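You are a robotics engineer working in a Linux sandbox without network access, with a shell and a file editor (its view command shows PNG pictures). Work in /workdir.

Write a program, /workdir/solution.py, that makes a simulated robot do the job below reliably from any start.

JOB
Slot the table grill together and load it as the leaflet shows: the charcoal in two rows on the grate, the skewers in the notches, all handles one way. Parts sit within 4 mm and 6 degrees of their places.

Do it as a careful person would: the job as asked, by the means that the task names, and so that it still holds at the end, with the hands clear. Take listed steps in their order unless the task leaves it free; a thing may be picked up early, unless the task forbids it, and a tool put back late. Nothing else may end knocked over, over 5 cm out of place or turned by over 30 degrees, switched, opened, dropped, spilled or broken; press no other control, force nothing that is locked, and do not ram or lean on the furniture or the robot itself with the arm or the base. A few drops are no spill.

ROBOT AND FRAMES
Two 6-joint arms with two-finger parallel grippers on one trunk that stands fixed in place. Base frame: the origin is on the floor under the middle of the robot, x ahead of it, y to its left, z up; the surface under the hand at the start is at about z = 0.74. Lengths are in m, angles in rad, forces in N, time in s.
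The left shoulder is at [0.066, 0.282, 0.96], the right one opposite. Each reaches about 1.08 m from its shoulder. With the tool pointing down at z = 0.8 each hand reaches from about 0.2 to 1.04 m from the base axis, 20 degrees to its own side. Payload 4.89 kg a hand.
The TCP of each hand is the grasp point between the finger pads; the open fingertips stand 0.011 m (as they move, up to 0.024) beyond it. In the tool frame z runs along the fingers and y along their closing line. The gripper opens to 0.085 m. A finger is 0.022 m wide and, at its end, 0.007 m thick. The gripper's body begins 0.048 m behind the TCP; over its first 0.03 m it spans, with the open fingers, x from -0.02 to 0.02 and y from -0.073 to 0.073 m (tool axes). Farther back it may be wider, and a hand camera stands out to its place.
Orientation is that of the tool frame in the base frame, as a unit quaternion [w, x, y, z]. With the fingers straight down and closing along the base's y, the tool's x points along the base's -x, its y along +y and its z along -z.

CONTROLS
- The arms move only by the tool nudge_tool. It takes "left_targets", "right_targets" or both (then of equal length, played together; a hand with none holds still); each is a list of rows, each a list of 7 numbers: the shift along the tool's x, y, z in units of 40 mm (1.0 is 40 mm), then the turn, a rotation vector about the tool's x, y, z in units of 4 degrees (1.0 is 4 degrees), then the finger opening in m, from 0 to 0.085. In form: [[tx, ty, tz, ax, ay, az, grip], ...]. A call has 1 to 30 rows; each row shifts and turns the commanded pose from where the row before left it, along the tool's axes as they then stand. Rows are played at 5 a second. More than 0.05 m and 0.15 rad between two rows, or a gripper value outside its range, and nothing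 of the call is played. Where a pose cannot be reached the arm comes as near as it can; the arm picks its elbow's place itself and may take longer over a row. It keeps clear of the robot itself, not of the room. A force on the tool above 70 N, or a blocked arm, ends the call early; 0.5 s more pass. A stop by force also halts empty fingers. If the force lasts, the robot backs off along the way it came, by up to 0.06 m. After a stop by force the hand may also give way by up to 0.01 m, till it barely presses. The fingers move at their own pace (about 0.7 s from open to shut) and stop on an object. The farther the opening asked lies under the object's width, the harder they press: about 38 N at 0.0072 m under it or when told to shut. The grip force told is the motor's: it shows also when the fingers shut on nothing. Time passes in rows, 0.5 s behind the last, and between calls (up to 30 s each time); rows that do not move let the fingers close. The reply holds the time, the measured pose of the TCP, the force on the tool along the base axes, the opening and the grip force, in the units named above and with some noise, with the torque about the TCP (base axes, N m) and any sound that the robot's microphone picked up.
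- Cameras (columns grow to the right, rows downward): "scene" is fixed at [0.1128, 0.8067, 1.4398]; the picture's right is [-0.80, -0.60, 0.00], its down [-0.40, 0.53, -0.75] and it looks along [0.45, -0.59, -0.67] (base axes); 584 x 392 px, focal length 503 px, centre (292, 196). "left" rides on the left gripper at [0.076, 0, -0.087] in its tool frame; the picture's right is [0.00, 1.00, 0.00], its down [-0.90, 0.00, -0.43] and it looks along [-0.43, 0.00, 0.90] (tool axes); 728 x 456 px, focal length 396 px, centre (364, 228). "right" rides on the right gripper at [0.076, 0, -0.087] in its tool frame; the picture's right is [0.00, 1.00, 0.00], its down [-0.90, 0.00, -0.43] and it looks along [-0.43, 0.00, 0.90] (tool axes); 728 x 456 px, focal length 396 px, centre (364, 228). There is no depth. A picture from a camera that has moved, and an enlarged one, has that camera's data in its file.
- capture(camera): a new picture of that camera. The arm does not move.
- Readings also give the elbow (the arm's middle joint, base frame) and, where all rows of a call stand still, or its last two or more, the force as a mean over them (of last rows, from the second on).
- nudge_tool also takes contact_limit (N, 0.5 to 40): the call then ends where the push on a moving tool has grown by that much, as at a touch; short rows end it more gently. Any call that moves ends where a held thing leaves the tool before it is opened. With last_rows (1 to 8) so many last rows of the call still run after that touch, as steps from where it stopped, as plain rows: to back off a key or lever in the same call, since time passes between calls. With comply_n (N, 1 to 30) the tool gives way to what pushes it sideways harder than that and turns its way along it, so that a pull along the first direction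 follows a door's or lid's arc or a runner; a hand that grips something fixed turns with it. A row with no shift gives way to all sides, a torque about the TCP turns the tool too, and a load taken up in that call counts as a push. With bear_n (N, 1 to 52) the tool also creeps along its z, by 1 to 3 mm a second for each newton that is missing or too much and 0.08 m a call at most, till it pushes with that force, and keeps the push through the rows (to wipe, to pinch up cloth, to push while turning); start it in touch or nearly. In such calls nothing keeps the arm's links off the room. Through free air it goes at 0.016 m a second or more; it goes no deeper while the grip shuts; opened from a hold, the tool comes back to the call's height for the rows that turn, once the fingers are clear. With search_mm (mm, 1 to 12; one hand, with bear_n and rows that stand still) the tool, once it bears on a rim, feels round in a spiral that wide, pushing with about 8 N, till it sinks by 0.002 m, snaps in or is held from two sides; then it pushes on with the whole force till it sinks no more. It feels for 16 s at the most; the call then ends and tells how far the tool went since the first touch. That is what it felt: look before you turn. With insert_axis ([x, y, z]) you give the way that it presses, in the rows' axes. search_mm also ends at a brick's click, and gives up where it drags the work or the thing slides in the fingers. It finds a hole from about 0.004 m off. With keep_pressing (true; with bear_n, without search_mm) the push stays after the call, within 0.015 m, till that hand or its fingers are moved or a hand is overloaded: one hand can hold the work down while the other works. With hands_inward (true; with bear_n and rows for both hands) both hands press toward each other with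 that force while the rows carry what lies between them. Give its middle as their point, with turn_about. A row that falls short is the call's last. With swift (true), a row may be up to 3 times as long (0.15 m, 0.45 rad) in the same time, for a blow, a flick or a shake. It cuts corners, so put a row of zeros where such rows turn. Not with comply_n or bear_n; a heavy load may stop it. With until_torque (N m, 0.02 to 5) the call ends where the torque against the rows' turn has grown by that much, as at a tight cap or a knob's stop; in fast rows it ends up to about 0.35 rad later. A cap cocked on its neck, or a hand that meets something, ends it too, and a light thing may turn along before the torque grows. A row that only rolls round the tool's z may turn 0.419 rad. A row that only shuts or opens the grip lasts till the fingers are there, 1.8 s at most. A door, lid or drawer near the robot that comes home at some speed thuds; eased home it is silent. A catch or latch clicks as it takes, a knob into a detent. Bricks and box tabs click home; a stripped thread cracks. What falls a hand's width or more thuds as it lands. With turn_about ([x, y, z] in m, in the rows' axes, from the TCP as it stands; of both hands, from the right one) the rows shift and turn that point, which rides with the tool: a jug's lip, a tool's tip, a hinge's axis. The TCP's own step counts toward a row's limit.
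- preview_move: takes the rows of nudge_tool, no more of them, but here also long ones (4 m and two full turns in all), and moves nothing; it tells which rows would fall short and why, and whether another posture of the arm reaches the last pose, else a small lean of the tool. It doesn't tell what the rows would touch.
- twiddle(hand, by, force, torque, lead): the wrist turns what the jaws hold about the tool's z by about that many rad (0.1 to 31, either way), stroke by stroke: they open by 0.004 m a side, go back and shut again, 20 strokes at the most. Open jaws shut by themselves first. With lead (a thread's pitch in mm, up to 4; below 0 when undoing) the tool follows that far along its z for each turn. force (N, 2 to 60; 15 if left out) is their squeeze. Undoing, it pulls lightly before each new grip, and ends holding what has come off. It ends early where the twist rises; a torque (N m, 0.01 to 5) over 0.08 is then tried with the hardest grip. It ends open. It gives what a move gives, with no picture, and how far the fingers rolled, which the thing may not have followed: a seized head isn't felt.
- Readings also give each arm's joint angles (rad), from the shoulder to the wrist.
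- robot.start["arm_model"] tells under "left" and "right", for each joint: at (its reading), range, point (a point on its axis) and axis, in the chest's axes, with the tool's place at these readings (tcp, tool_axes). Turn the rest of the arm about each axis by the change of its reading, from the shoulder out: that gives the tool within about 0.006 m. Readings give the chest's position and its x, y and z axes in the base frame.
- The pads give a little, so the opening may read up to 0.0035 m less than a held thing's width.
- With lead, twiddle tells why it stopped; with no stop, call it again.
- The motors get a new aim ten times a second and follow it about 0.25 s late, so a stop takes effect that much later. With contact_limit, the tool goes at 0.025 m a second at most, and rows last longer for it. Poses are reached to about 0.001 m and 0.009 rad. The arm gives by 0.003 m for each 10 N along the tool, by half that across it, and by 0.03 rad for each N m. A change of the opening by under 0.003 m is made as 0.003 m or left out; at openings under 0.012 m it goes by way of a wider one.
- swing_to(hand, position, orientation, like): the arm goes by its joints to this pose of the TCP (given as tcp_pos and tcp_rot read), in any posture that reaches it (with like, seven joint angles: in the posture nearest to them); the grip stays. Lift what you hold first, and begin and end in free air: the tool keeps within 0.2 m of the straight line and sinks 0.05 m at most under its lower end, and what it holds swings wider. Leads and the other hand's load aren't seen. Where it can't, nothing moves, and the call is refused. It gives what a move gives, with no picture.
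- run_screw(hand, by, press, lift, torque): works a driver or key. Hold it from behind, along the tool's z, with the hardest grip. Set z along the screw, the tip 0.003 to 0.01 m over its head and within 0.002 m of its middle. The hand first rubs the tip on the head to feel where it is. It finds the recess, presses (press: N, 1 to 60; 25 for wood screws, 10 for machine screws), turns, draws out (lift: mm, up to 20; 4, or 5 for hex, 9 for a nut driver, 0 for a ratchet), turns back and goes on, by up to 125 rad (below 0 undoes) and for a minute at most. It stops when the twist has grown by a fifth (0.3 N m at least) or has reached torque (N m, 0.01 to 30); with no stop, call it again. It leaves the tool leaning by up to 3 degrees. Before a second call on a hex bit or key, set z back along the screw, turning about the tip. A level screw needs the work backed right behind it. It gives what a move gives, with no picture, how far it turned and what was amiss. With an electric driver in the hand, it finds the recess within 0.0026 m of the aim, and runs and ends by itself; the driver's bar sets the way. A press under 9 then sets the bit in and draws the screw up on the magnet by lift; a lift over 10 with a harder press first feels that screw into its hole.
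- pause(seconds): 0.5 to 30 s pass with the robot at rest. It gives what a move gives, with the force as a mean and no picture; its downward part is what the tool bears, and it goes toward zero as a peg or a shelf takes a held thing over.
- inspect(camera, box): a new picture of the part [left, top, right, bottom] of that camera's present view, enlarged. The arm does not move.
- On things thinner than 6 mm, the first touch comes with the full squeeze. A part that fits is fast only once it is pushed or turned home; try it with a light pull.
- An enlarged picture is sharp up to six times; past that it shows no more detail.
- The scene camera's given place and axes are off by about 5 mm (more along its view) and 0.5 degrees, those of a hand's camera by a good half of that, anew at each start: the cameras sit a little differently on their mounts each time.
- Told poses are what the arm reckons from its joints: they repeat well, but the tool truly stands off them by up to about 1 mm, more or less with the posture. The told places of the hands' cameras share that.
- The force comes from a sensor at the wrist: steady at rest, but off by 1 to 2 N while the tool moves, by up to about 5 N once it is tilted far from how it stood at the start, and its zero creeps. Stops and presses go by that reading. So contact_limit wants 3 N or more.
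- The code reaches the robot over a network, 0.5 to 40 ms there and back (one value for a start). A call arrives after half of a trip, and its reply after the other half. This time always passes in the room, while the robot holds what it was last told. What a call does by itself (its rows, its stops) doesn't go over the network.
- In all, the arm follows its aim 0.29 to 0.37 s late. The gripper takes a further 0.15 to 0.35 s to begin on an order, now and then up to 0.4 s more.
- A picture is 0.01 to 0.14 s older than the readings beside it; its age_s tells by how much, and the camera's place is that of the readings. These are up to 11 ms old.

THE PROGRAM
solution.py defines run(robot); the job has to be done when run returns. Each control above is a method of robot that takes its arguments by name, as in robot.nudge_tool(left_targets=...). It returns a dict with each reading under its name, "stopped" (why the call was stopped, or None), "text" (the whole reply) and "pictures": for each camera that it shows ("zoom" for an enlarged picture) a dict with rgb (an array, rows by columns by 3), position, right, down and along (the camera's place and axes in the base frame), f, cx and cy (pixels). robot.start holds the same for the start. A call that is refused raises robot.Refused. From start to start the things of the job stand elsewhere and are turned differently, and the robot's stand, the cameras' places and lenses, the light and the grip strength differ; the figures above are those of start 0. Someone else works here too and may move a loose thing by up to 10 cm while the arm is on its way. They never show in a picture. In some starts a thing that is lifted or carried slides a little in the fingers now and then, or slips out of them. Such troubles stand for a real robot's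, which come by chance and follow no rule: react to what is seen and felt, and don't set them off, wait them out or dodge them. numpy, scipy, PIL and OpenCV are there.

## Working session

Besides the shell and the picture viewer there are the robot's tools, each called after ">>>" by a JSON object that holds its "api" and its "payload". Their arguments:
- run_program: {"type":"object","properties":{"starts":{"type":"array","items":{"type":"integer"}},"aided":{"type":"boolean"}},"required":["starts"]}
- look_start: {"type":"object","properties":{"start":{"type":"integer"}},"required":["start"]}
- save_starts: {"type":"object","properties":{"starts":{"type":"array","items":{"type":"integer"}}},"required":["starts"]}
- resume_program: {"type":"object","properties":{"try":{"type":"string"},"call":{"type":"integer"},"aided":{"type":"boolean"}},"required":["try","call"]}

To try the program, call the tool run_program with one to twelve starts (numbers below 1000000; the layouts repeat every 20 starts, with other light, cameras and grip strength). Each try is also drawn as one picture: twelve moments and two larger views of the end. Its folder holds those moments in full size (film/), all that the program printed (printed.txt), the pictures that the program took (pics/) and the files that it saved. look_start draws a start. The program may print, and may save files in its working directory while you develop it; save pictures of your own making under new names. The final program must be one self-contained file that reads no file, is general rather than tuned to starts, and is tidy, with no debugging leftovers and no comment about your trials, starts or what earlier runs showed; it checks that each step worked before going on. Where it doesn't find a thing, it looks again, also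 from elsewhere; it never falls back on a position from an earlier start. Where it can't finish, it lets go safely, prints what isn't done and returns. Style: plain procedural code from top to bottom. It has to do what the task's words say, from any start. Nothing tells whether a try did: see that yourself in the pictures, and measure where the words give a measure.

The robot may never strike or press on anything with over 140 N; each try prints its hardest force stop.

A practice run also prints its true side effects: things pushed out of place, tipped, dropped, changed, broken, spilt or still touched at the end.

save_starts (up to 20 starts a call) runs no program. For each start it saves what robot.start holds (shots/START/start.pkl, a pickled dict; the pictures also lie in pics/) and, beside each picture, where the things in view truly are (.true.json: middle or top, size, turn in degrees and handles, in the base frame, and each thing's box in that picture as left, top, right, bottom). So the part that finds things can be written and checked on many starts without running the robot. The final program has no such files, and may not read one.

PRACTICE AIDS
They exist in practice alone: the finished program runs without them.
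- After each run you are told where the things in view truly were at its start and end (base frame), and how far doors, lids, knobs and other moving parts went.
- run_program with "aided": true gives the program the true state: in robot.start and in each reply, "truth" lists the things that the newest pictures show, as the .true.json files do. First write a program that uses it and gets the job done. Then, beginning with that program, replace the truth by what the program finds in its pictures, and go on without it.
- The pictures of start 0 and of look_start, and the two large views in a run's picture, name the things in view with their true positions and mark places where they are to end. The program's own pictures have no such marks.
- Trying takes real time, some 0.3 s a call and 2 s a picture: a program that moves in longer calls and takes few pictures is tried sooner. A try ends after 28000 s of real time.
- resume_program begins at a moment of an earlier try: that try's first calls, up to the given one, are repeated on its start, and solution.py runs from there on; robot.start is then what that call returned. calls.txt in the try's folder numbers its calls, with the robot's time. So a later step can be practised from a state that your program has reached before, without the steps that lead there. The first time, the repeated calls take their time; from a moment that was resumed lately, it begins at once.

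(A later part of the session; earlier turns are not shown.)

View /workdir/tmp/scenes0.png

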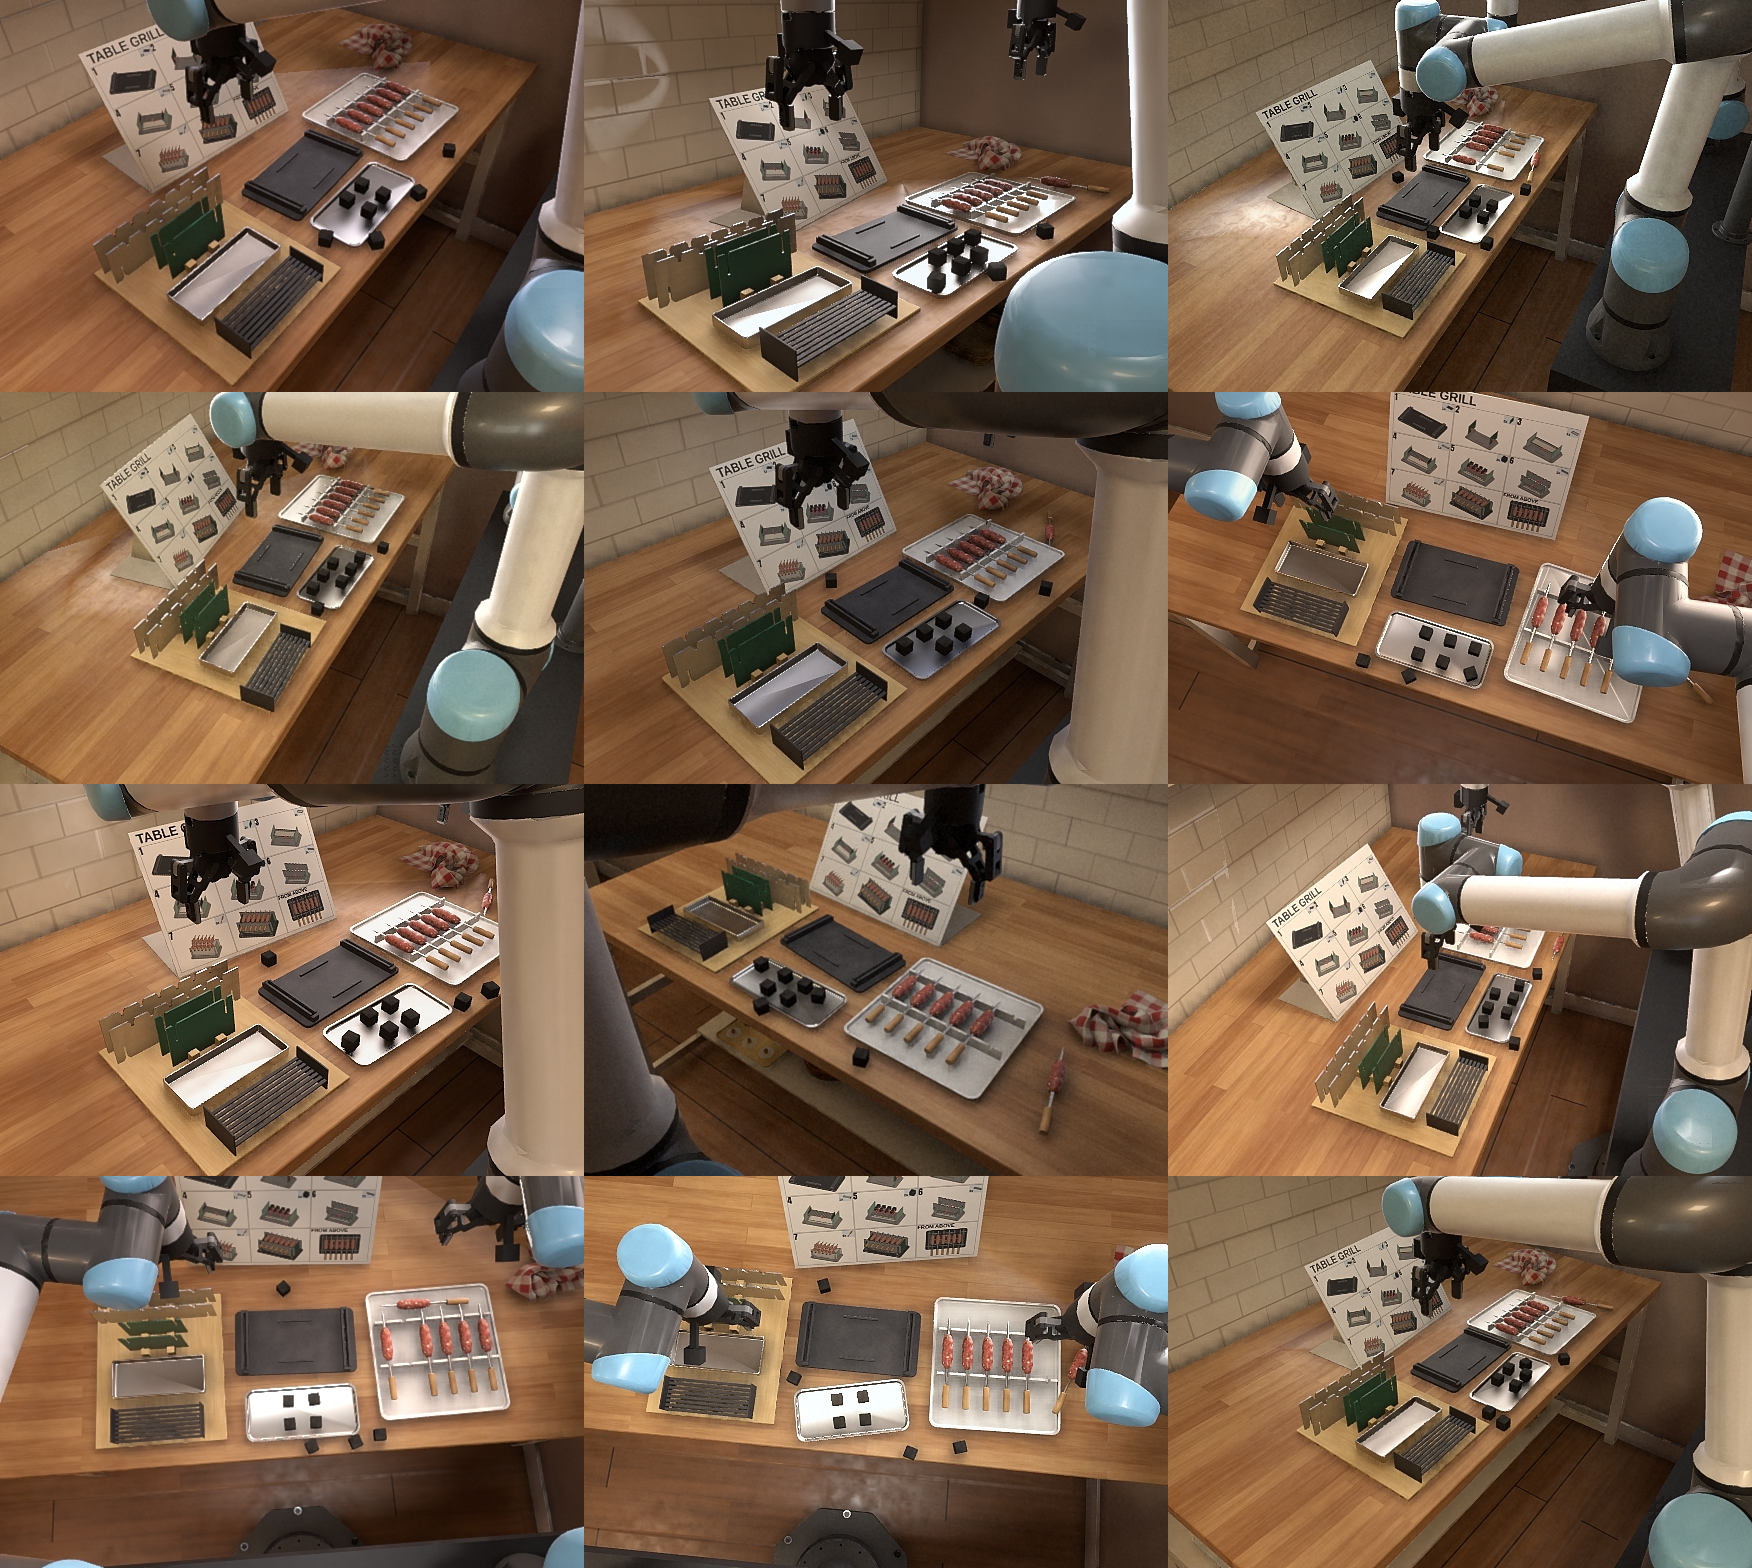

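View /workdir/tmp/s0.png

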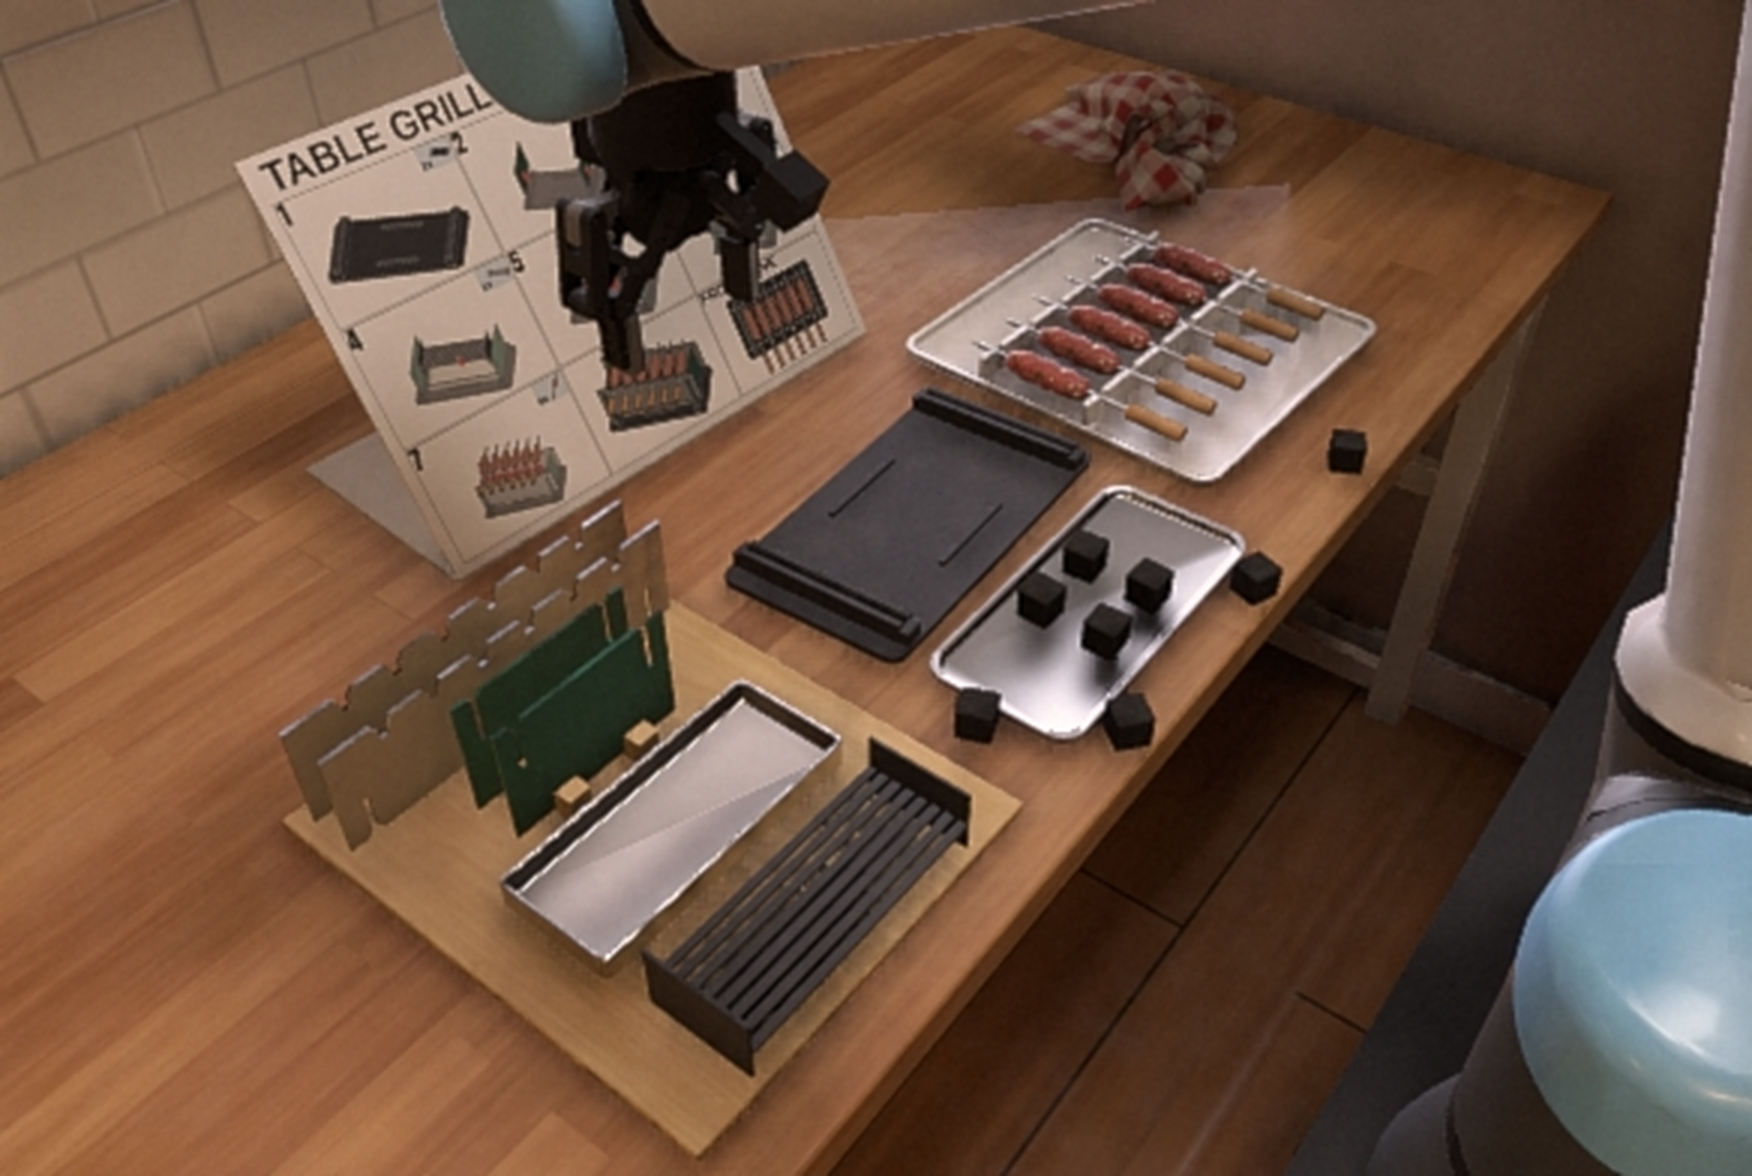

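View /workdir/tmp/scenes1.png

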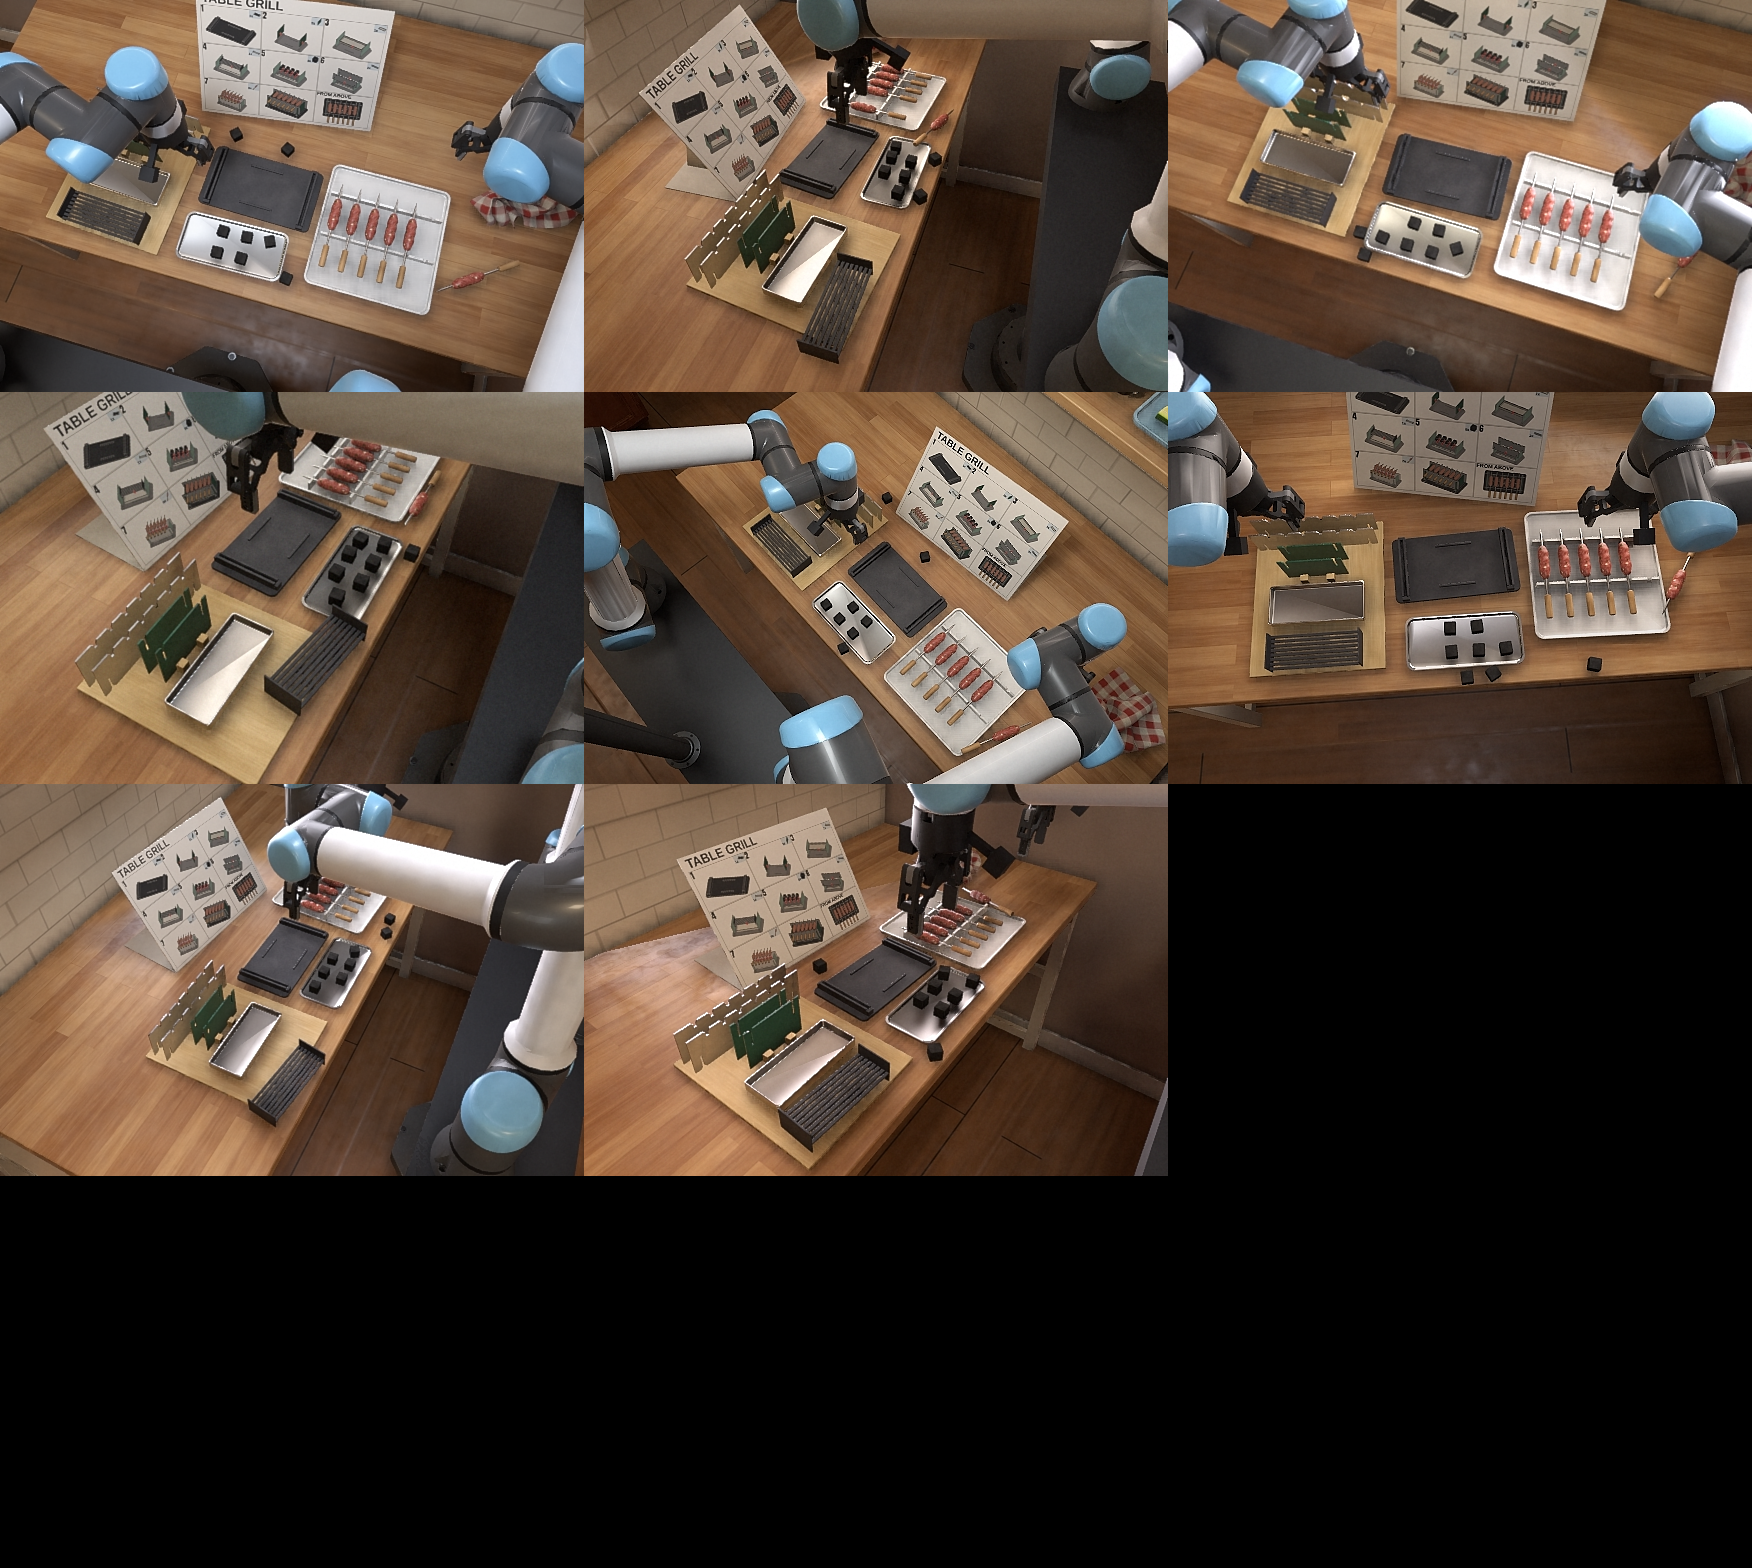

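```bash
cd /workdir; python3 -c "
import json,pickle
for k in range(20):
    T={}
    for c in ['scene','left','right']:
        for t in json.load(open(f'shots/{k}/pics/000_{c}.true.json'))['things']:
            T[(t['name'],tuple(t['centre']))]=t
    s=pickle.load(open(f'shots/{k}/start.pkl','rb'))
    print('==',k,s['left_tcp_pos'],s['right_tcp_pos'],s['chest position'])
    L={}
    for (n,c),t in sorted(T.items()):
        L.setdefault(n,[]).append('%.3f,%.3f,%.3f/%d'%(*c,t['yaw'])+(' t%s'%t['tilt'] if t['tilt'] else ''))
    for n in L:
        if n in ('grill base','ash pan','fire grate','beef skewer') or k<3: print('  ',n,len(L[n]),' '.join(L[n]))
    print('   counts',{n:len(L[n]) for n in L}, set(tuple(t['size']) for t in T.values()) if k<3 else '')
"
```

```text
== 0 [0.6268, 0.3108, 0.9967] [0.6367, -0.2271, 1.0375] [0.0001, 0.0001, 0.9601]
   ash pan 1 0.539,0.442,0.758/-91
   beef skewer 1 0.588,-0.063,0.760/-93
   charcoal cube 8 0.371,0.047,0.752/161 0.373,0.215,0.752/-129 0.382,-0.124,0.752/117 0.424,0.102,0.756/-92 0.424,0.158,0.756/-88 0.451,0.267,0.752/-69 0.474,0.102,0.756/-86 0.474,0.158,0.756/-93
   fire grate 1 0.436,0.444,0.771/-91
   green end plate 2 0.606,0.441,0.794/-91 0.640,0.440,0.794/-91
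   grill base 1 0.601,0.127,0.753/-87
   notched side plate 2 0.674,0.439,0.789/-91 0.708,0.439,0.789/-91
   counts {'ash pan': 1, 'beef skewer': 1, 'charcoal cube': 8, 'fire grate': 1, 'green end plate': 2, 'grill base': 1, 'notched side plate': 2} {(0.13, 0.003, 0.085), (0.2, 0.085, 0.02), (0.023, 0.203, 0.023), (0.26, 0.003, 0.075), (0.187, 0.072, 0.046), (0.025, 0.025, 0.025), (0.27, 0.15, 0.026)}
== 1 [0.5845, 0.1854, 1.0167] [0.4991, -0.3242, 1.0434] [-0.0001, -0.0001, 0.9598]
   ash pan 1 0.547,0.285,0.758/-90
   beef skewer 1 0.565,-0.215,0.760/-90
   charcoal cube 8 0.373,-0.024,0.752/-37 0.389,-0.232,0.752/149 0.422,0.080,0.756/-163 0.424,-0.048,0.756/-92 0.424,0.008,0.756/-88 0.474,-0.104,0.756/-90 0.474,-0.048,0.756/-86 0.474,0.008,0.756/-93
   fire grate 1 0.444,0.285,0.771/-90
   green end plate 2 0.614,0.285,0.794/-90 0.648,0.285,0.794/-90
   grill base 1 0.609,-0.013,0.753/-92
   notched side plate 2 0.682,0.285,0.789/-90 0.716,0.285,0.789/-90
   counts {'ash pan': 1, 'beef skewer': 1, 'charcoal cube': 8, 'fire grate': 1, 'green end plate': 2, 'grill base': 1, 'notched side plate': 2} {(0.13, 0.003, 0.085), (0.2, 0.085, 0.02), (0.023, 0.203, 0.023), (0.26, 0.003, 0.075), (0.187, 0.072, 0.046), (0.025, 0.025, 0.025), (0.27, 0.15, 0.026)}
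== 2 [0.5204, 0.3605, 1.0302] [0.5527, -0.0939, 1.0447] [-0.0, 0.0001, 0.9601]
   ash pan 1 0.597,0.435,0.758/-90
   beef skewer 1 0.619,-0.070,0.760/-89
   charcoal cube 8 0.425,0.242,0.752/1 0.427,-0.016,0.752/94 0.474,0.102,0.756/-92 0.474,0.158,0.756/-88 0.524,0.102,0.756/-86 0.524,0.158,0.756/-93 0.559,0.265,0.752/94 0.771,0.091,0.752/-21
   fire grate 1 0.494,0.435,0.771/-90
   green end plate 2 0.664,0.435,0.794/-90 0.698,0.435,0.794/-90
   grill base 1 0.659,0.130,0.753/-90
   notched side plate 2 0.732,0.435,0.789/-90 0.766,0.435,0.789/-90
   counts {'ash pan': 1, 'beef skewer': 1, 'charcoal cube': 8, 'fire grate': 1, 'green end plate': 2, 'grill base': 1, 'notched side plate': 2} {(0.13, 0.003, 0.085), (0.2, 0.085, 0.02), (0.023, 0.203, 0.023), (0.26, 0.003, 0.075), (0.187, 0.072, 0.046), (0.025, 0.025, 0.025), (0.27, 0.15, 0.026)}
== 3 [0.5256, 0.1967, 1.0587] [0.5654, -0.2956, 0.9839] [0.0, 0.0001, 0.9601]
   ash pan 1 0.544,0.286,0.758/-88
   beef skewer 1 0.566,-0.215,0.760/-90
   fire grate 1 0.428,0.327,0.771/94
   grill base 1 0.611,-0.016,0.753/-85
   counts {'ash pan': 1, 'beef skewer': 1, 'charcoal cube': 8, 'fire grate': 1, 'green end plate': 2, 'grill base': 1, 'notched side plate': 2} 
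== 4 [0.5735, 0.1687, 1.0378] [0.594, -0.3658, 1.0207] [-0.0, 0.0003, 0.9599]
   ash pan 1 0.542,0.281,0.758/-88
   beef skewer 1 0.566,-0.215,0.760/-90
   fire grate 1 0.439,0.278,0.771/-88
   grill base 1 0.603,-0.029,0.753/-91
   counts {'ash pan': 1, 'beef skewer': 1, 'charcoal cube': 8, 'fire grate': 1, 'green end plate': 2, 'grill base': 1, 'notched side plate': 2} 
== 5 [0.6996, 0.3508, 1.0401] [0.6371, -0.1973, 1.0862] [0.0001, -0.0, 0.96]
   ash pan 1 0.697,0.385,0.758/-90
   beef skewer 1 0.725,-0.115,0.760/-93
   fire grate 1 0.594,0.385,0.771/-90
   grill base 1 0.765,0.086,0.753/-88
   counts {'ash pan': 1, 'beef skewer': 1, 'charcoal cube': 8, 'fire grate': 1, 'green end plate': 2, 'grill base': 1, 'notched side plate': 2} 
== 6 [0.6398, 0.2115, 0.9937] [0.6418, -0.4335, 0.9839] [0.0, -0.0001, 0.96]
   ash pan 1 0.547,0.285,0.758/-90
   beef skewer 1 0.565,-0.215,0.760/-90
   fire grate 1 0.444,0.285,0.771/-90
   grill base 1 0.609,-0.020,0.753/-90
   counts {'ash pan': 1, 'beef skewer': 1, 'charcoal cube': 8, 'fire grate': 1, 'green end plate': 2, 'grill base': 1, 'notched side plate': 2} 
== 7 [0.5244, 0.1992, 1.0585] [0.5719, -0.3469, 1.0843] [-0.0001, 0.0001, 0.96]
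   ash pan 1 0.647,0.285,0.758/-90
   beef skewer 1 0.666,-0.215,0.760/-90
   fire grate 1 0.544,0.285,0.771/-90
   grill base 1 0.722,-0.021,0.753/-98
   counts {'ash pan': 1, 'beef skewer': 1, 'charcoal cube': 8, 'fire grate': 1, 'green end plate': 2, 'grill base': 1, 'notched side plate': 2} 
== 8 [0.5924, 0.1871, 1.0199] [0.7107, -0.3173, 1.0206] [0.0001, 0.0, 0.96]
   ash pan 1 0.597,0.335,0.758/-90
   beef skewer 1 0.421,-0.296,0.752/-179 t120
   fire grate 1 0.494,0.335,0.771/-90
   grill base 1 0.661,0.025,0.753/-91
   counts {'ash pan': 1, 'beef skewer': 1, 'charcoal cube': 8, 'fire grate': 1, 'green end plate': 2, 'grill base': 1, 'notched side plate': 2} 
== 9 [0.6656, 0.1743, 1.0373] [0.6676, -0.3072, 1.0845] [-0.0001, -0.0001, 0.9598]
   ash pan 1 0.547,0.285,0.758/-90
   beef skewer 1 0.562,-0.219,0.760/-89
   fire grate 1 0.444,0.285,0.771/-90
   grill base 1 0.610,-0.017,0.753/-92
   counts {'ash pan': 1, 'beef skewer': 1, 'charcoal cube': 8, 'fire grate': 1, 'green end plate': 2, 'grill base': 1, 'notched side plate': 2} 
== 10 [0.6001, 0.2001, 1.0223] [0.6155, -0.3679, 1.0579] [0.0, 0.0001, 0.9601]
   ash pan 1 0.597,0.285,0.758/-90
   beef skewer 1 0.624,-0.218,0.760/-88
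   fire grate 1 0.494,0.285,0.771/-90
   grill base 1 0.659,-0.020,0.753/-90
   counts {'ash pan': 1, 'beef skewer': 1, 'charcoal cube': 8, 'fire grate': 1, 'green end plate': 2, 'grill base': 1, 'notched side plate': 2} 
== 11 [0.6309, 0.2103, 1.0614] [0.6779, -0.3994, 1.0204] [0.0001, -0.0, 0.9599]
   ash pan 1 0.697,0.285,0.758/-90
   beef skewer 1 0.715,-0.215,0.760/-90
   fire grate 1 0.594,0.285,0.771/-90
   grill base 1 0.762,-0.033,0.753/-89
   counts {'ash pan': 1, 'beef skewer': 1, 'charcoal cube': 8, 'fire grate': 1, 'green end plate': 2, 'grill base': 1, 'notched side plate': 2} 
== 12 [0.5514, 0.0991, 1.0032] [0.6631, -0.4431, 1.0691] [0.0, -0.0001, 0.9599]
   ash pan 1 0.543,0.283,0.758/-93
   beef skewer 1 0.566,-0.215,0.760/-90
   fire grate 1 0.440,0.288,0.771/-93
   grill base 1 0.608,-0.031,0.753/-91
   counts {'ash pan': 1, 'beef skewer': 1, 'charcoal cube': 8, 'fire grate': 1, 'green end plate': 2, 'grill base': 1, 'notched side plate': 2} 
== 13 [0.5394, 0.1511, 1.0382] [0.6843, -0.3034, 1.0186] [-0.0002, 0.0001, 0.96]
   ash pan 1 0.590,0.299,0.758/-95
   beef skewer 1 0.636,-0.219,0.760/-94
   fire grate 1 0.491,0.381,0.767/91 t2
   grill base 1 0.672,-0.017,0.753/-96
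   counts {'ash pan': 1, 'beef skewer': 1, 'charcoal cube': 8, 'fire grate': 1, 'green end plate': 2, 'grill base': 1, 'notched side plate': 2} 
== 14 [0.6304, 0.162, 0.9871] [0.5847, -0.4049, 0.9977] [-0.0003, -0.0, 0.96]
   ash pan 1 0.547,0.285,0.758/-90
   beef skewer 1 0.566,-0.215,0.760/-90
   fire grate 1 0.444,0.285,0.771/-90
   grill base 1 0.602,-0.026,0.753/-87
   counts {'ash pan': 1, 'beef skewer': 1, 'charcoal cube': 8, 'fire grate': 1, 'green end plate': 2, 'grill base': 1, 'notched side plate': 2} 
== 15 [0.517, 0.2174, 1.0637] [0.6377, -0.2444, 1.0878] [-0.0002, 0.0001, 0.9599]
   ash pan 1 0.547,0.335,0.758/-90
   beef skewer 1 0.565,-0.165,0.760/-90
   fire grate 1 0.418,0.248,0.767/81 t2
   grill base 1 0.619,0.022,0.753/-93
   counts {'ash pan': 1, 'beef skewer': 1, 'charcoal cube': 8, 'fire grate': 1, 'green end plate': 2, 'grill base': 1, 'notched side plate': 2} 
== 16 [0.5496, 0.1096, 0.9873] [0.6435, -0.4571, 1.0351] [-0.0001, 0.0001, 0.96]
   ash pan 1 0.547,0.285,0.758/-90
   beef skewer 1 0.545,-0.217,0.760/-90
   fire grate 1 0.444,0.285,0.771/-90
   grill base 1 0.606,-0.029,0.753/-91
   counts {'ash pan': 1, 'beef skewer': 1, 'charcoal cube': 8, 'fire grate': 1, 'green end plate': 2, 'grill base': 1, 'notched side plate': 2} 
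== 17 [0.6747, 0.337, 1.0807] [0.6759, -0.2374, 1.023] [-0.0001, 0.0002, 0.9599]
   ash pan 1 0.647,0.335,0.758/-90
   beef skewer 1 0.683,-0.153,0.760/-91
   fire grate 1 0.544,0.335,0.771/-90
   grill base 1 0.719,0.038,0.753/-88
   counts {'ash pan': 1, 'beef skewer': 1, 'charcoal cube': 8, 'fire grate': 1, 'green end plate': 2, 'grill base': 1, 'notched side plate': 2} 
== 18 [0.535, 0.168, 1.0706] [0.5514, -0.2373, 1.0064] [0.0, -0.0, 0.96]
   ash pan 1 0.597,0.335,0.758/-90
   beef skewer 1 0.638,-0.165,0.760/-93
   fire grate 1 0.458,0.398,0.767/81 t2
   grill base 1 0.649,0.038,0.753/-91
   counts {'ash pan': 1, 'beef skewer': 1, 'charcoal cube': 8, 'fire grate': 1, 'green end plate': 2, 'grill base': 1, 'notched side plate': 2} 
== 19 [0.5334, 0.2623, 1.0659] [0.5815, -0.2483, 0.9944] [0.0001, 0.0, 0.96]
   ash pan 1 0.697,0.385,0.758/-90
   beef skewer 1 0.720,-0.101,0.760/-89
   fire grate 1 0.596,0.408,0.771/-93
   grill base 1 0.751,0.087,0.753/-92
   counts {'ash pan': 1, 'beef skewer': 1, 'charcoal cube': 8, 'fire grate': 1, 'green end plate': 2, 'grill base': 1, 'notched side plate': 2} 
```

>>> {"api": "look_start", "payload": {"start": 9}}

```text
clock: 0.0
left_tcp_pos: [0.6656, 0.1743, 1.0373]
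left_tcp_rot: [0.0, 0.0, 1.0, 0.0]
left_force: [0.0, 0.0, 0.0]
left_torque: [0.0, 0.0, 0.0]
left_width: 0.0851
left_gripper_force: 0.1
left_joint angles: [0.18, 0.375, 0.0, 1.391, 1.766, 1.571, 0.18]
left_elbow: [0.2119, 0.385, 1.356]
right_tcp_pos: [0.6676, -0.3072, 1.0845]
right_tcp_rot: [0.0, 0.0, 1.0, 0.0]
right_force: [0.0, 0.0, 0.0]
right_torque: [0.0, 0.0, 0.0]
right_width: 0.0851
right_gripper_force: 0.2
right_joint angles: [-0.035, 0.271, 0.0, 1.41, 1.681, 1.571, -0.037]
right_elbow: [0.1738, -0.4169, 1.37]
chest position: [-0.0001, -0.0001, 0.9598]
chest axes: [[1.0, 0.0004, 0.0], [-0.0004, 1.0, 0.0], [0.0, 0.0, 1.0]]
pictures: runs/002_start9/pics/000_scene.png, runs/002_start9/pics/000_right.png, runs/002_start9/pics/000_left.png
```

View /workdir/runs/002_start9/pics/000_scene.png

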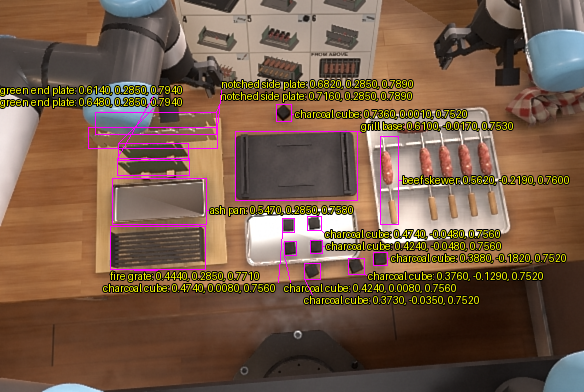

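```bash
cd /workdir; mkdir -p dev; cat > dev/core.py <<'EOF'
import numpy as np, cv2, pickle
from scipy.spatial.transform import Rotation as Rot

def quat_to_R(q):
    return Rot.from_quat([q[1], q[2], q[3], q[0]]).as_matrix()

def down(yaw=0.0, pitch=0.0, roll=0.0):
    "tool pointing down; yaw about base z; pitch about tool y; roll about tool x"
    return Rot.from_euler('z', yaw).as_matrix() @ np.diag([-1., 1., -1.]) @ Rot.from_euler('y', pitch).as_matrix() @ Rot.from_euler('x', roll).as_matrix()

class Arm:
    def __init__(s, robot, hand):
        s.robot, s.hand = robot, hand
        r = robot.start
        s.p = np.array(r[hand + '_tcp_pos']); s.R = quat_to_R(r[hand + '_tcp_rot']); s.g = 0.085
        s.last = r
    def rows(s, p, R, g, step=0.04, astep=0.12):
        d = p - s.p
        rv = Rot.from_matrix(s.R.T @ R).as_rotvec()
        n = max(1, int(np.ceil(max(np.linalg.norm(d) / step, np.linalg.norm(rv) / astep))))
        out = []
        Rc = s.R.copy()
        for i in range(n):
            out.append(list(Rc.T @ d / n / 0.04) + list(rv / n / np.radians(4)) + [g])
            Rc = Rc @ Rot.from_rotvec(rv / n).as_matrix()
        return out
    def go(s, p, R=None, g=None, step=0.04, still=1, **kw):
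        p = np.array(p, float); R = s.R if R is None else R; g = s.g if g is None else g
        rows = s.rows(p, R, g, step) + [[0]*6 + [g]] * still
        for i in range(0, len(rows), 30):
            r = s.robot.nudge_tool(**{s.hand + '_targets': [[float(v) for v in x] for x in rows[i:i+30]]}, **kw)
        s.p, s.R, s.g, s.last = p, R, g, r
        return r

N = [0]
def keep(r, cam, name):
    pic = r['pictures'][cam]
    d = dict(pic); d['reading'] = {k: v for k, v in r.items() if k not in ('pictures', 'text')}
    pickle.dump(d, open(name + '.pkl', 'wb'))
    cv2.imwrite(name + '.png', pic['rgb'][:, :, ::-1])
EOF
cat > dev/e1.py <<'EOF'
def run(robot):
    L = Arm(robot, 'left'); Rr = Arm(robot, 'right')
    print(robot.start.get('truth'))
    r = Rr.go([0.6, -0.45, 1.05], down())
    print(r['text']); print(r.keys()); print(r['pictures'].keys())
    r = L.go([0.66, -0.02, 1.02], down(0, np.radians(-28)))
    print(r['text'])
    r = robot.capture(camera='left'); keep(r, 'left', 'leaf')
    for i in range(3):
        for j in range(3):
            r = robot.inspect(camera='left', box=[140 + i*150, 0 + j*110, 140 + i*150 + 170, j*110 + 130])
            keep(r, 'zoom', 'leaf_%d_%d' % (i, j))
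    print(r['text'])
EOF
cat dev/core.py dev/e1.py > solution.py
```

```text
(no output)
```

```bash
cd /workdir; sed -i 's/\[0.66, -0.02, 1.02\], down(0, np.radians(-28))/[0.68, -0.02, 1.03], down(0, np.radians(-42))/' dev/e1.py; cat dev/core.py dev/e1.py > solution.py
```

```text
(no output)
```

>>> {"api": "run_program", "payload": {"starts": [9], "aided": true}}

```text
start 9: the program ran to its end; ended at 5 s after 12 calls; force stops 0; side effects: none; picture: runs/003_start9/film.png
truly, at the start (base frame, m): grill base middle [0.61, -0.017, 0.753], turned -92.0 degrees; green end plate middle [0.648, 0.285, 0.794], turned -90.0 degrees; notched side plate middle [0.716, 0.285, 0.789], turned -90.0 degrees; green end plate middle [0.614, 0.285, 0.794], turned -90.0 degrees; notched side plate middle [0.682, 0.285, 0.789], turned -90.0 degrees; ash pan middle [0.547, 0.285, 0.758], turned -90.0 degrees; fire grate middle [0.444, 0.285, 0.771], turned -90.0 degrees; charcoal cube middle [0.376, -0.129, 0.752], turned -161.0 degrees; charcoal cube middle [0.424, 0.008, 0.756], turned -88.0 degrees; charcoal cube middle [0.424, -0.048, 0.756], turned -92.0 degrees; charcoal cube middle [0.373, -0.035, 0.752], turned -70.0 degrees; charcoal cube middle [0.736, 0.001, 0.752], turned 38.0 degrees; charcoal cube middle [0.474, 0.008, 0.756], turned -93.0 degrees; charcoal cube middle [0.474, -0.048, 0.756], turned -86.0 degrees; charcoal cube middle [0.388, -0.182, 0.752], turned 180.0 degrees; beef skewer middle [0.562, -0.219, 0.76], turned -89.0 degrees
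truly, at the end (base frame, m): grill base middle [0.61, -0.017, 0.753], turned -92.0 degrees; green end plate middle [0.648, 0.285, 0.794], turned -90.0 degrees; notched side plate middle [0.716, 0.285, 0.789], turned -90.0 degrees; green end plate middle [0.614, 0.285, 0.794], turned -90.0 degrees; notched side plate middle [0.682, 0.285, 0.789], turned -90.0 degrees; ash pan middle [0.547, 0.285, 0.758], turned -90.0 degrees; fire grate middle [0.444, 0.285, 0.771], turned -90.0 degrees; charcoal cube middle [0.376, -0.129, 0.752], turned -161.0 degrees; charcoal cube middle [0.424, 0.008, 0.756], turned -88.0 degrees; charcoal cube middle [0.424, -0.048, 0.756], turned -92.0 degrees; charcoal cube middle [0.373, -0.035, 0.752], turned -70.0 degrees; charcoal cube middle [0.474, -0.048, 0.756], turned -86.0 degrees; charcoal cube middle [0.388, -0.182, 0.752], turned 180.0 degrees; beef skewer middle [0.562, -0.219, 0.76], turned -89.0 degrees; beef skewer middle [0.676, -0.314, 0.756], turned 180.0 degrees; beef skewer middle [0.564, -0.307, 0.76], turned -89.0 degrees
, 'tilt': 0, 'foot_top_z': [0.744, 0.769]}, {'name': 'charcoal cube', 'centre': [0.474, -0.048, 0.756], 'size': [0.025, 0.025, 0.025], 'yaw': -86.0, 'tilt': 0, 'foot_top_z': [0.744, 0.769]}, {'name': 'charcoal cube', 'centre': [0.388, -0.182, 0.752], 'size': [0.025, 0.025, 0.025], 'yaw': 180.0, 'tilt': 0, 'foot_top_z': [0.74, 0.765]}, {'name': 'beef skewer', 'centre': [0.562, -0.219, 0.76], 'size': [0.023, 0.203, 0.023], 'yaw': -89.0, 'tilt': 0, 'foot_top_z': [0.749, 0.772]}]
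clock: 1.9
left_tcp_pos: [0.6657, 0.1738, 1.0373]
left_tcp_rot: [0.0, 0.0, 1.0, 0.0]
left_force: [0.4, -0.1, -0.2]
left_torque: [0.01, 0.05, 0.0]
left_width: 0.0851
left_gripper_force: 0.1
left_joint angles: [0.18, 0.375, 0.0, 1.391, 1.766, 1.571, 0.18]
left_elbow: [0.2119, 0.385, 1.356]
right_tcp_pos: [0.6, -0.451, 1.0503]
right_tcp_rot: [0.001, 0.0, 1.0, 0.0]
right_force: [0.4, 0.2, -0.4]
right_torque: [-0.02, 0.07, 0.01]
right_width: 0.0851
right_gripper_force: 0.0
right_joint angles: [-0.307, 0.099, 0.0, 1.705, 1.805, 1.571, -0.309]
right_elbow: [0.1021, -0.426, 1.383]
right joints allow a turn about the tool's z of: [3.316, -2.618]
chest position: [-0.0001, -0.0001, 0.9598]
chest axes: [[1.0, -0.0001, 0.0], [0.0001, 1.0, 0.0], [0.0, 0.0, 1.0]]
dict_keys(['stopped', 'text', 'clock', 'left_tcp_pos', 'left_tcp_rot', 'left_force', 'left_torque', 'left_width', 'left_gripper_force', 'left_joint angles', 'left_elbow', 'right_tcp_pos', 'right_tcp_rot', 'right_force', 'right_torque', 'right_width', 'right_gripper_force', 'right_joint angles', 'right_elbow', "right joints allow a turn about the tool's z of", 'chest position', 'chest axes', 'truth', 'pictures'])
dict_keys([])
clock: 4.1
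left_tcp_pos: [0.6796, -0.0206, 1.0302]
left_tcp_rot: [0.358, -0.002, 0.934, -0.001]
left_force: [-1.5, 1.4, -0.5]
left_torque: [-0.21, -0.19, -0.14]
left_width: 0.0851
left_gripper_force: 0.0
left_joint angles: [0.553, 0.482, 0.0, 1.587, 2.721, 1.93, 0.435]
left_elbow: [0.224, 0.31, 1.3369]
right_tcp_pos: [0.6001, -0.4506, 1.0502]
right_tcp_rot: [0.0, 0.0, 1.0, 0.0]
right_force: [0.0, 0.7, -0.2]
right_torque: [-0.11, 0.01, 0.01]
right_width: 0.0851
right_gripper_force: 0.0
right_joint angles: [-0.307, 0.101, 0.0, 1.703, 1.805, 1.571, -0.307]
right_elbow: [0.1028, -0.4262, 1.3831]
left joints allow a turn about the tool's z of: [3.491, -2.618]
chest position: [-0.0001, -0.0001, 0.9598]
chest axes: [[1.0, -0.0001, 0.0], [0.0001, 1.0, -0.0001], [0.0, 0.0001, 1.0]]
3.51 times; it has an f, cx and cy of its own
```

```bash
cd /workdir; ls runs/003_start9 runs/003_start9/*/ | head -80; cat runs/003_start9/calls.txt
```

```text
runs/003_start9:
calls.txt
film
film.png
leaf.pkl
leaf.png
leaf_0_0.pkl
leaf_0_0.png
leaf_0_1.pkl
leaf_0_1.png
leaf_0_2.pkl
leaf_0_2.png
leaf_1_0.pkl
leaf_1_0.png
leaf_1_1.pkl
leaf_1_1.png
leaf_1_2.pkl
leaf_1_2.png
leaf_2_0.pkl
leaf_2_0.png
leaf_2_1.pkl
leaf_2_1.png
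leaf_2_2.pkl
leaf_2_2.png
pics
printed.txt
solution.py

runs/003_start9/film/:
00_0s.png
01_0s.png
02_0s.png
03_0s.png
04_0s.png
05_0s.png
06_5s.png
07_5s.png
08_5s.png
09_5s.png
10_5s.png
11_5s.png

runs/003_start9/pics/:
000_left.json
000_left.png
000_right.json
000_right.png
000_scene.json
000_scene.png
003_left.json
003_left.png
004_zoom.json
004_zoom.png
005_zoom.json
005_zoom.png
006_zoom.json
006_zoom.png
007_zoom.json
007_zoom.png
008_zoom.json
008_zoom.png
009_zoom.json
009_zoom.png
010_zoom.json
010_zoom.png
011_zoom.json
011_zoom.png
012_zoom.json
012_zoom.png
1 1.9 s nudge_tool
2 4.1 s nudge_tool
3 4.1 s capture
4 4.2 s inspect
5 4.2 s inspect
6 4.2 s inspect
7 4.3 s inspect
8 4.3 s inspect
9 4.4 s inspect
10 4.4 s inspect
11 4.5 s inspect
12 4.5 s inspect
```

```bash
cd /workdir; python3 -c "
from PIL import Image
im=Image.open('runs/003_start9/leaf.png').rotate(180); im.resize((1456,912),Image.LANCZOS).save('tmp/a.png')
print(Image.open('runs/003_start9/leaf_0_0.png').size)
"
```

```text
(728, 456)
```

View /workdir/tmp/a.png

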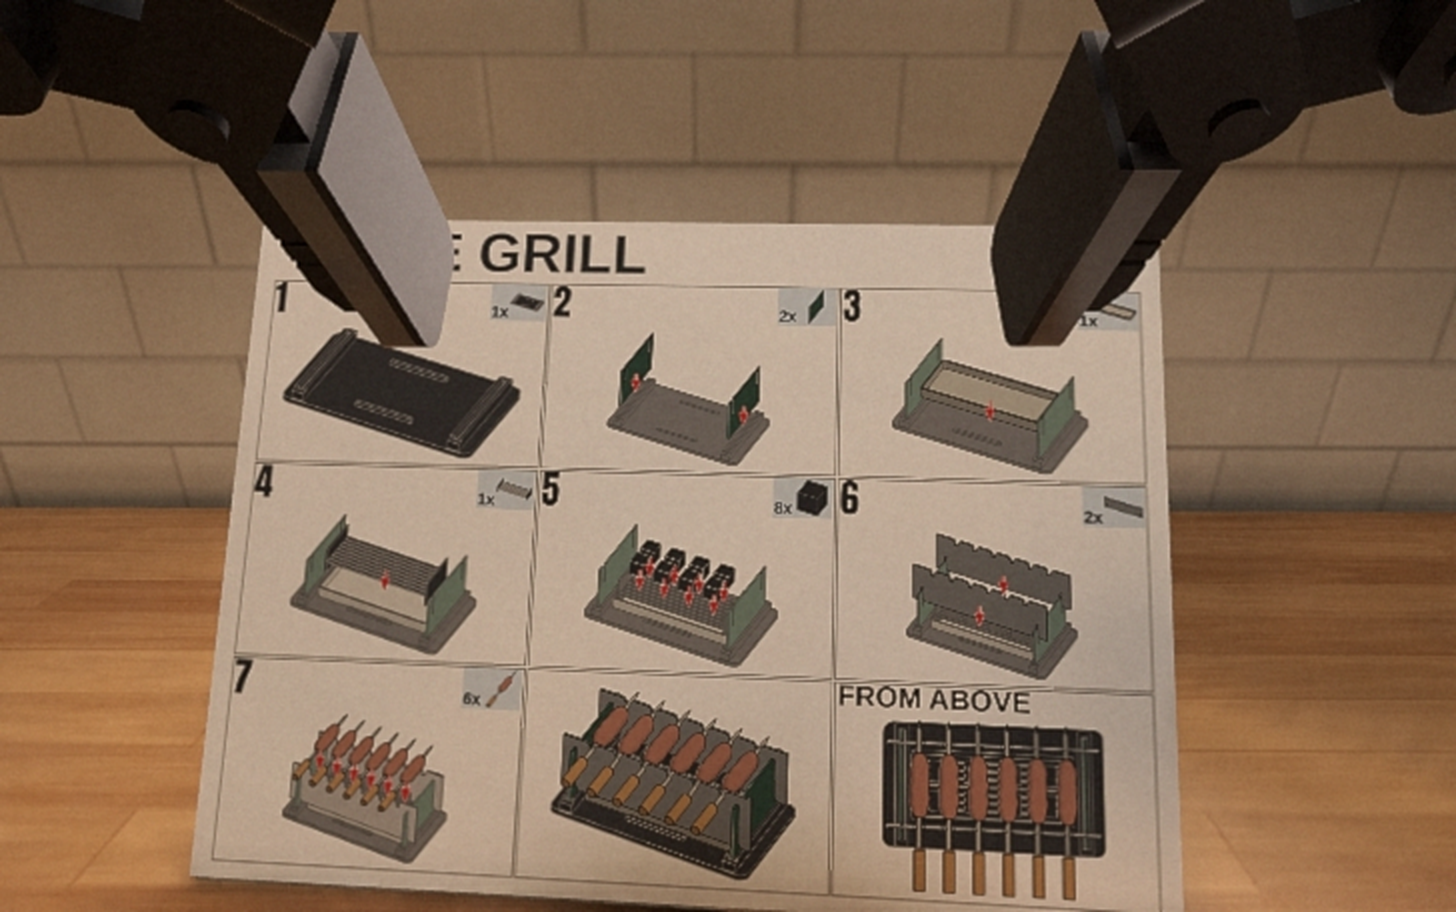

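```bash
cd /workdir; python3 -c "
from PIL import Image
W=Image.new('RGB',(728*2,456*2))
for n,(i,j) in enumerate([(1,1),(0,1),(1,0),(0,0)]):
    W.paste(Image.open(f'runs/003_start9/leaf_{i}_{j}.png').rotate(180),((n%2)*728,(n//2)*456))
W.save('tmp/a.png')
W=Image.new('RGB',(728*2,456*2))
for n,(i,j) in enumerate([(1,2),(0,2),(2,1),(2,0)]):
    W.paste(Image.open(f'runs/003_start9/leaf_{i}_{j}.png').rotate(180),((n%2)*728,(n//2)*456))
W.save('tmp/b.png')
"
```

```text
(no output)
```

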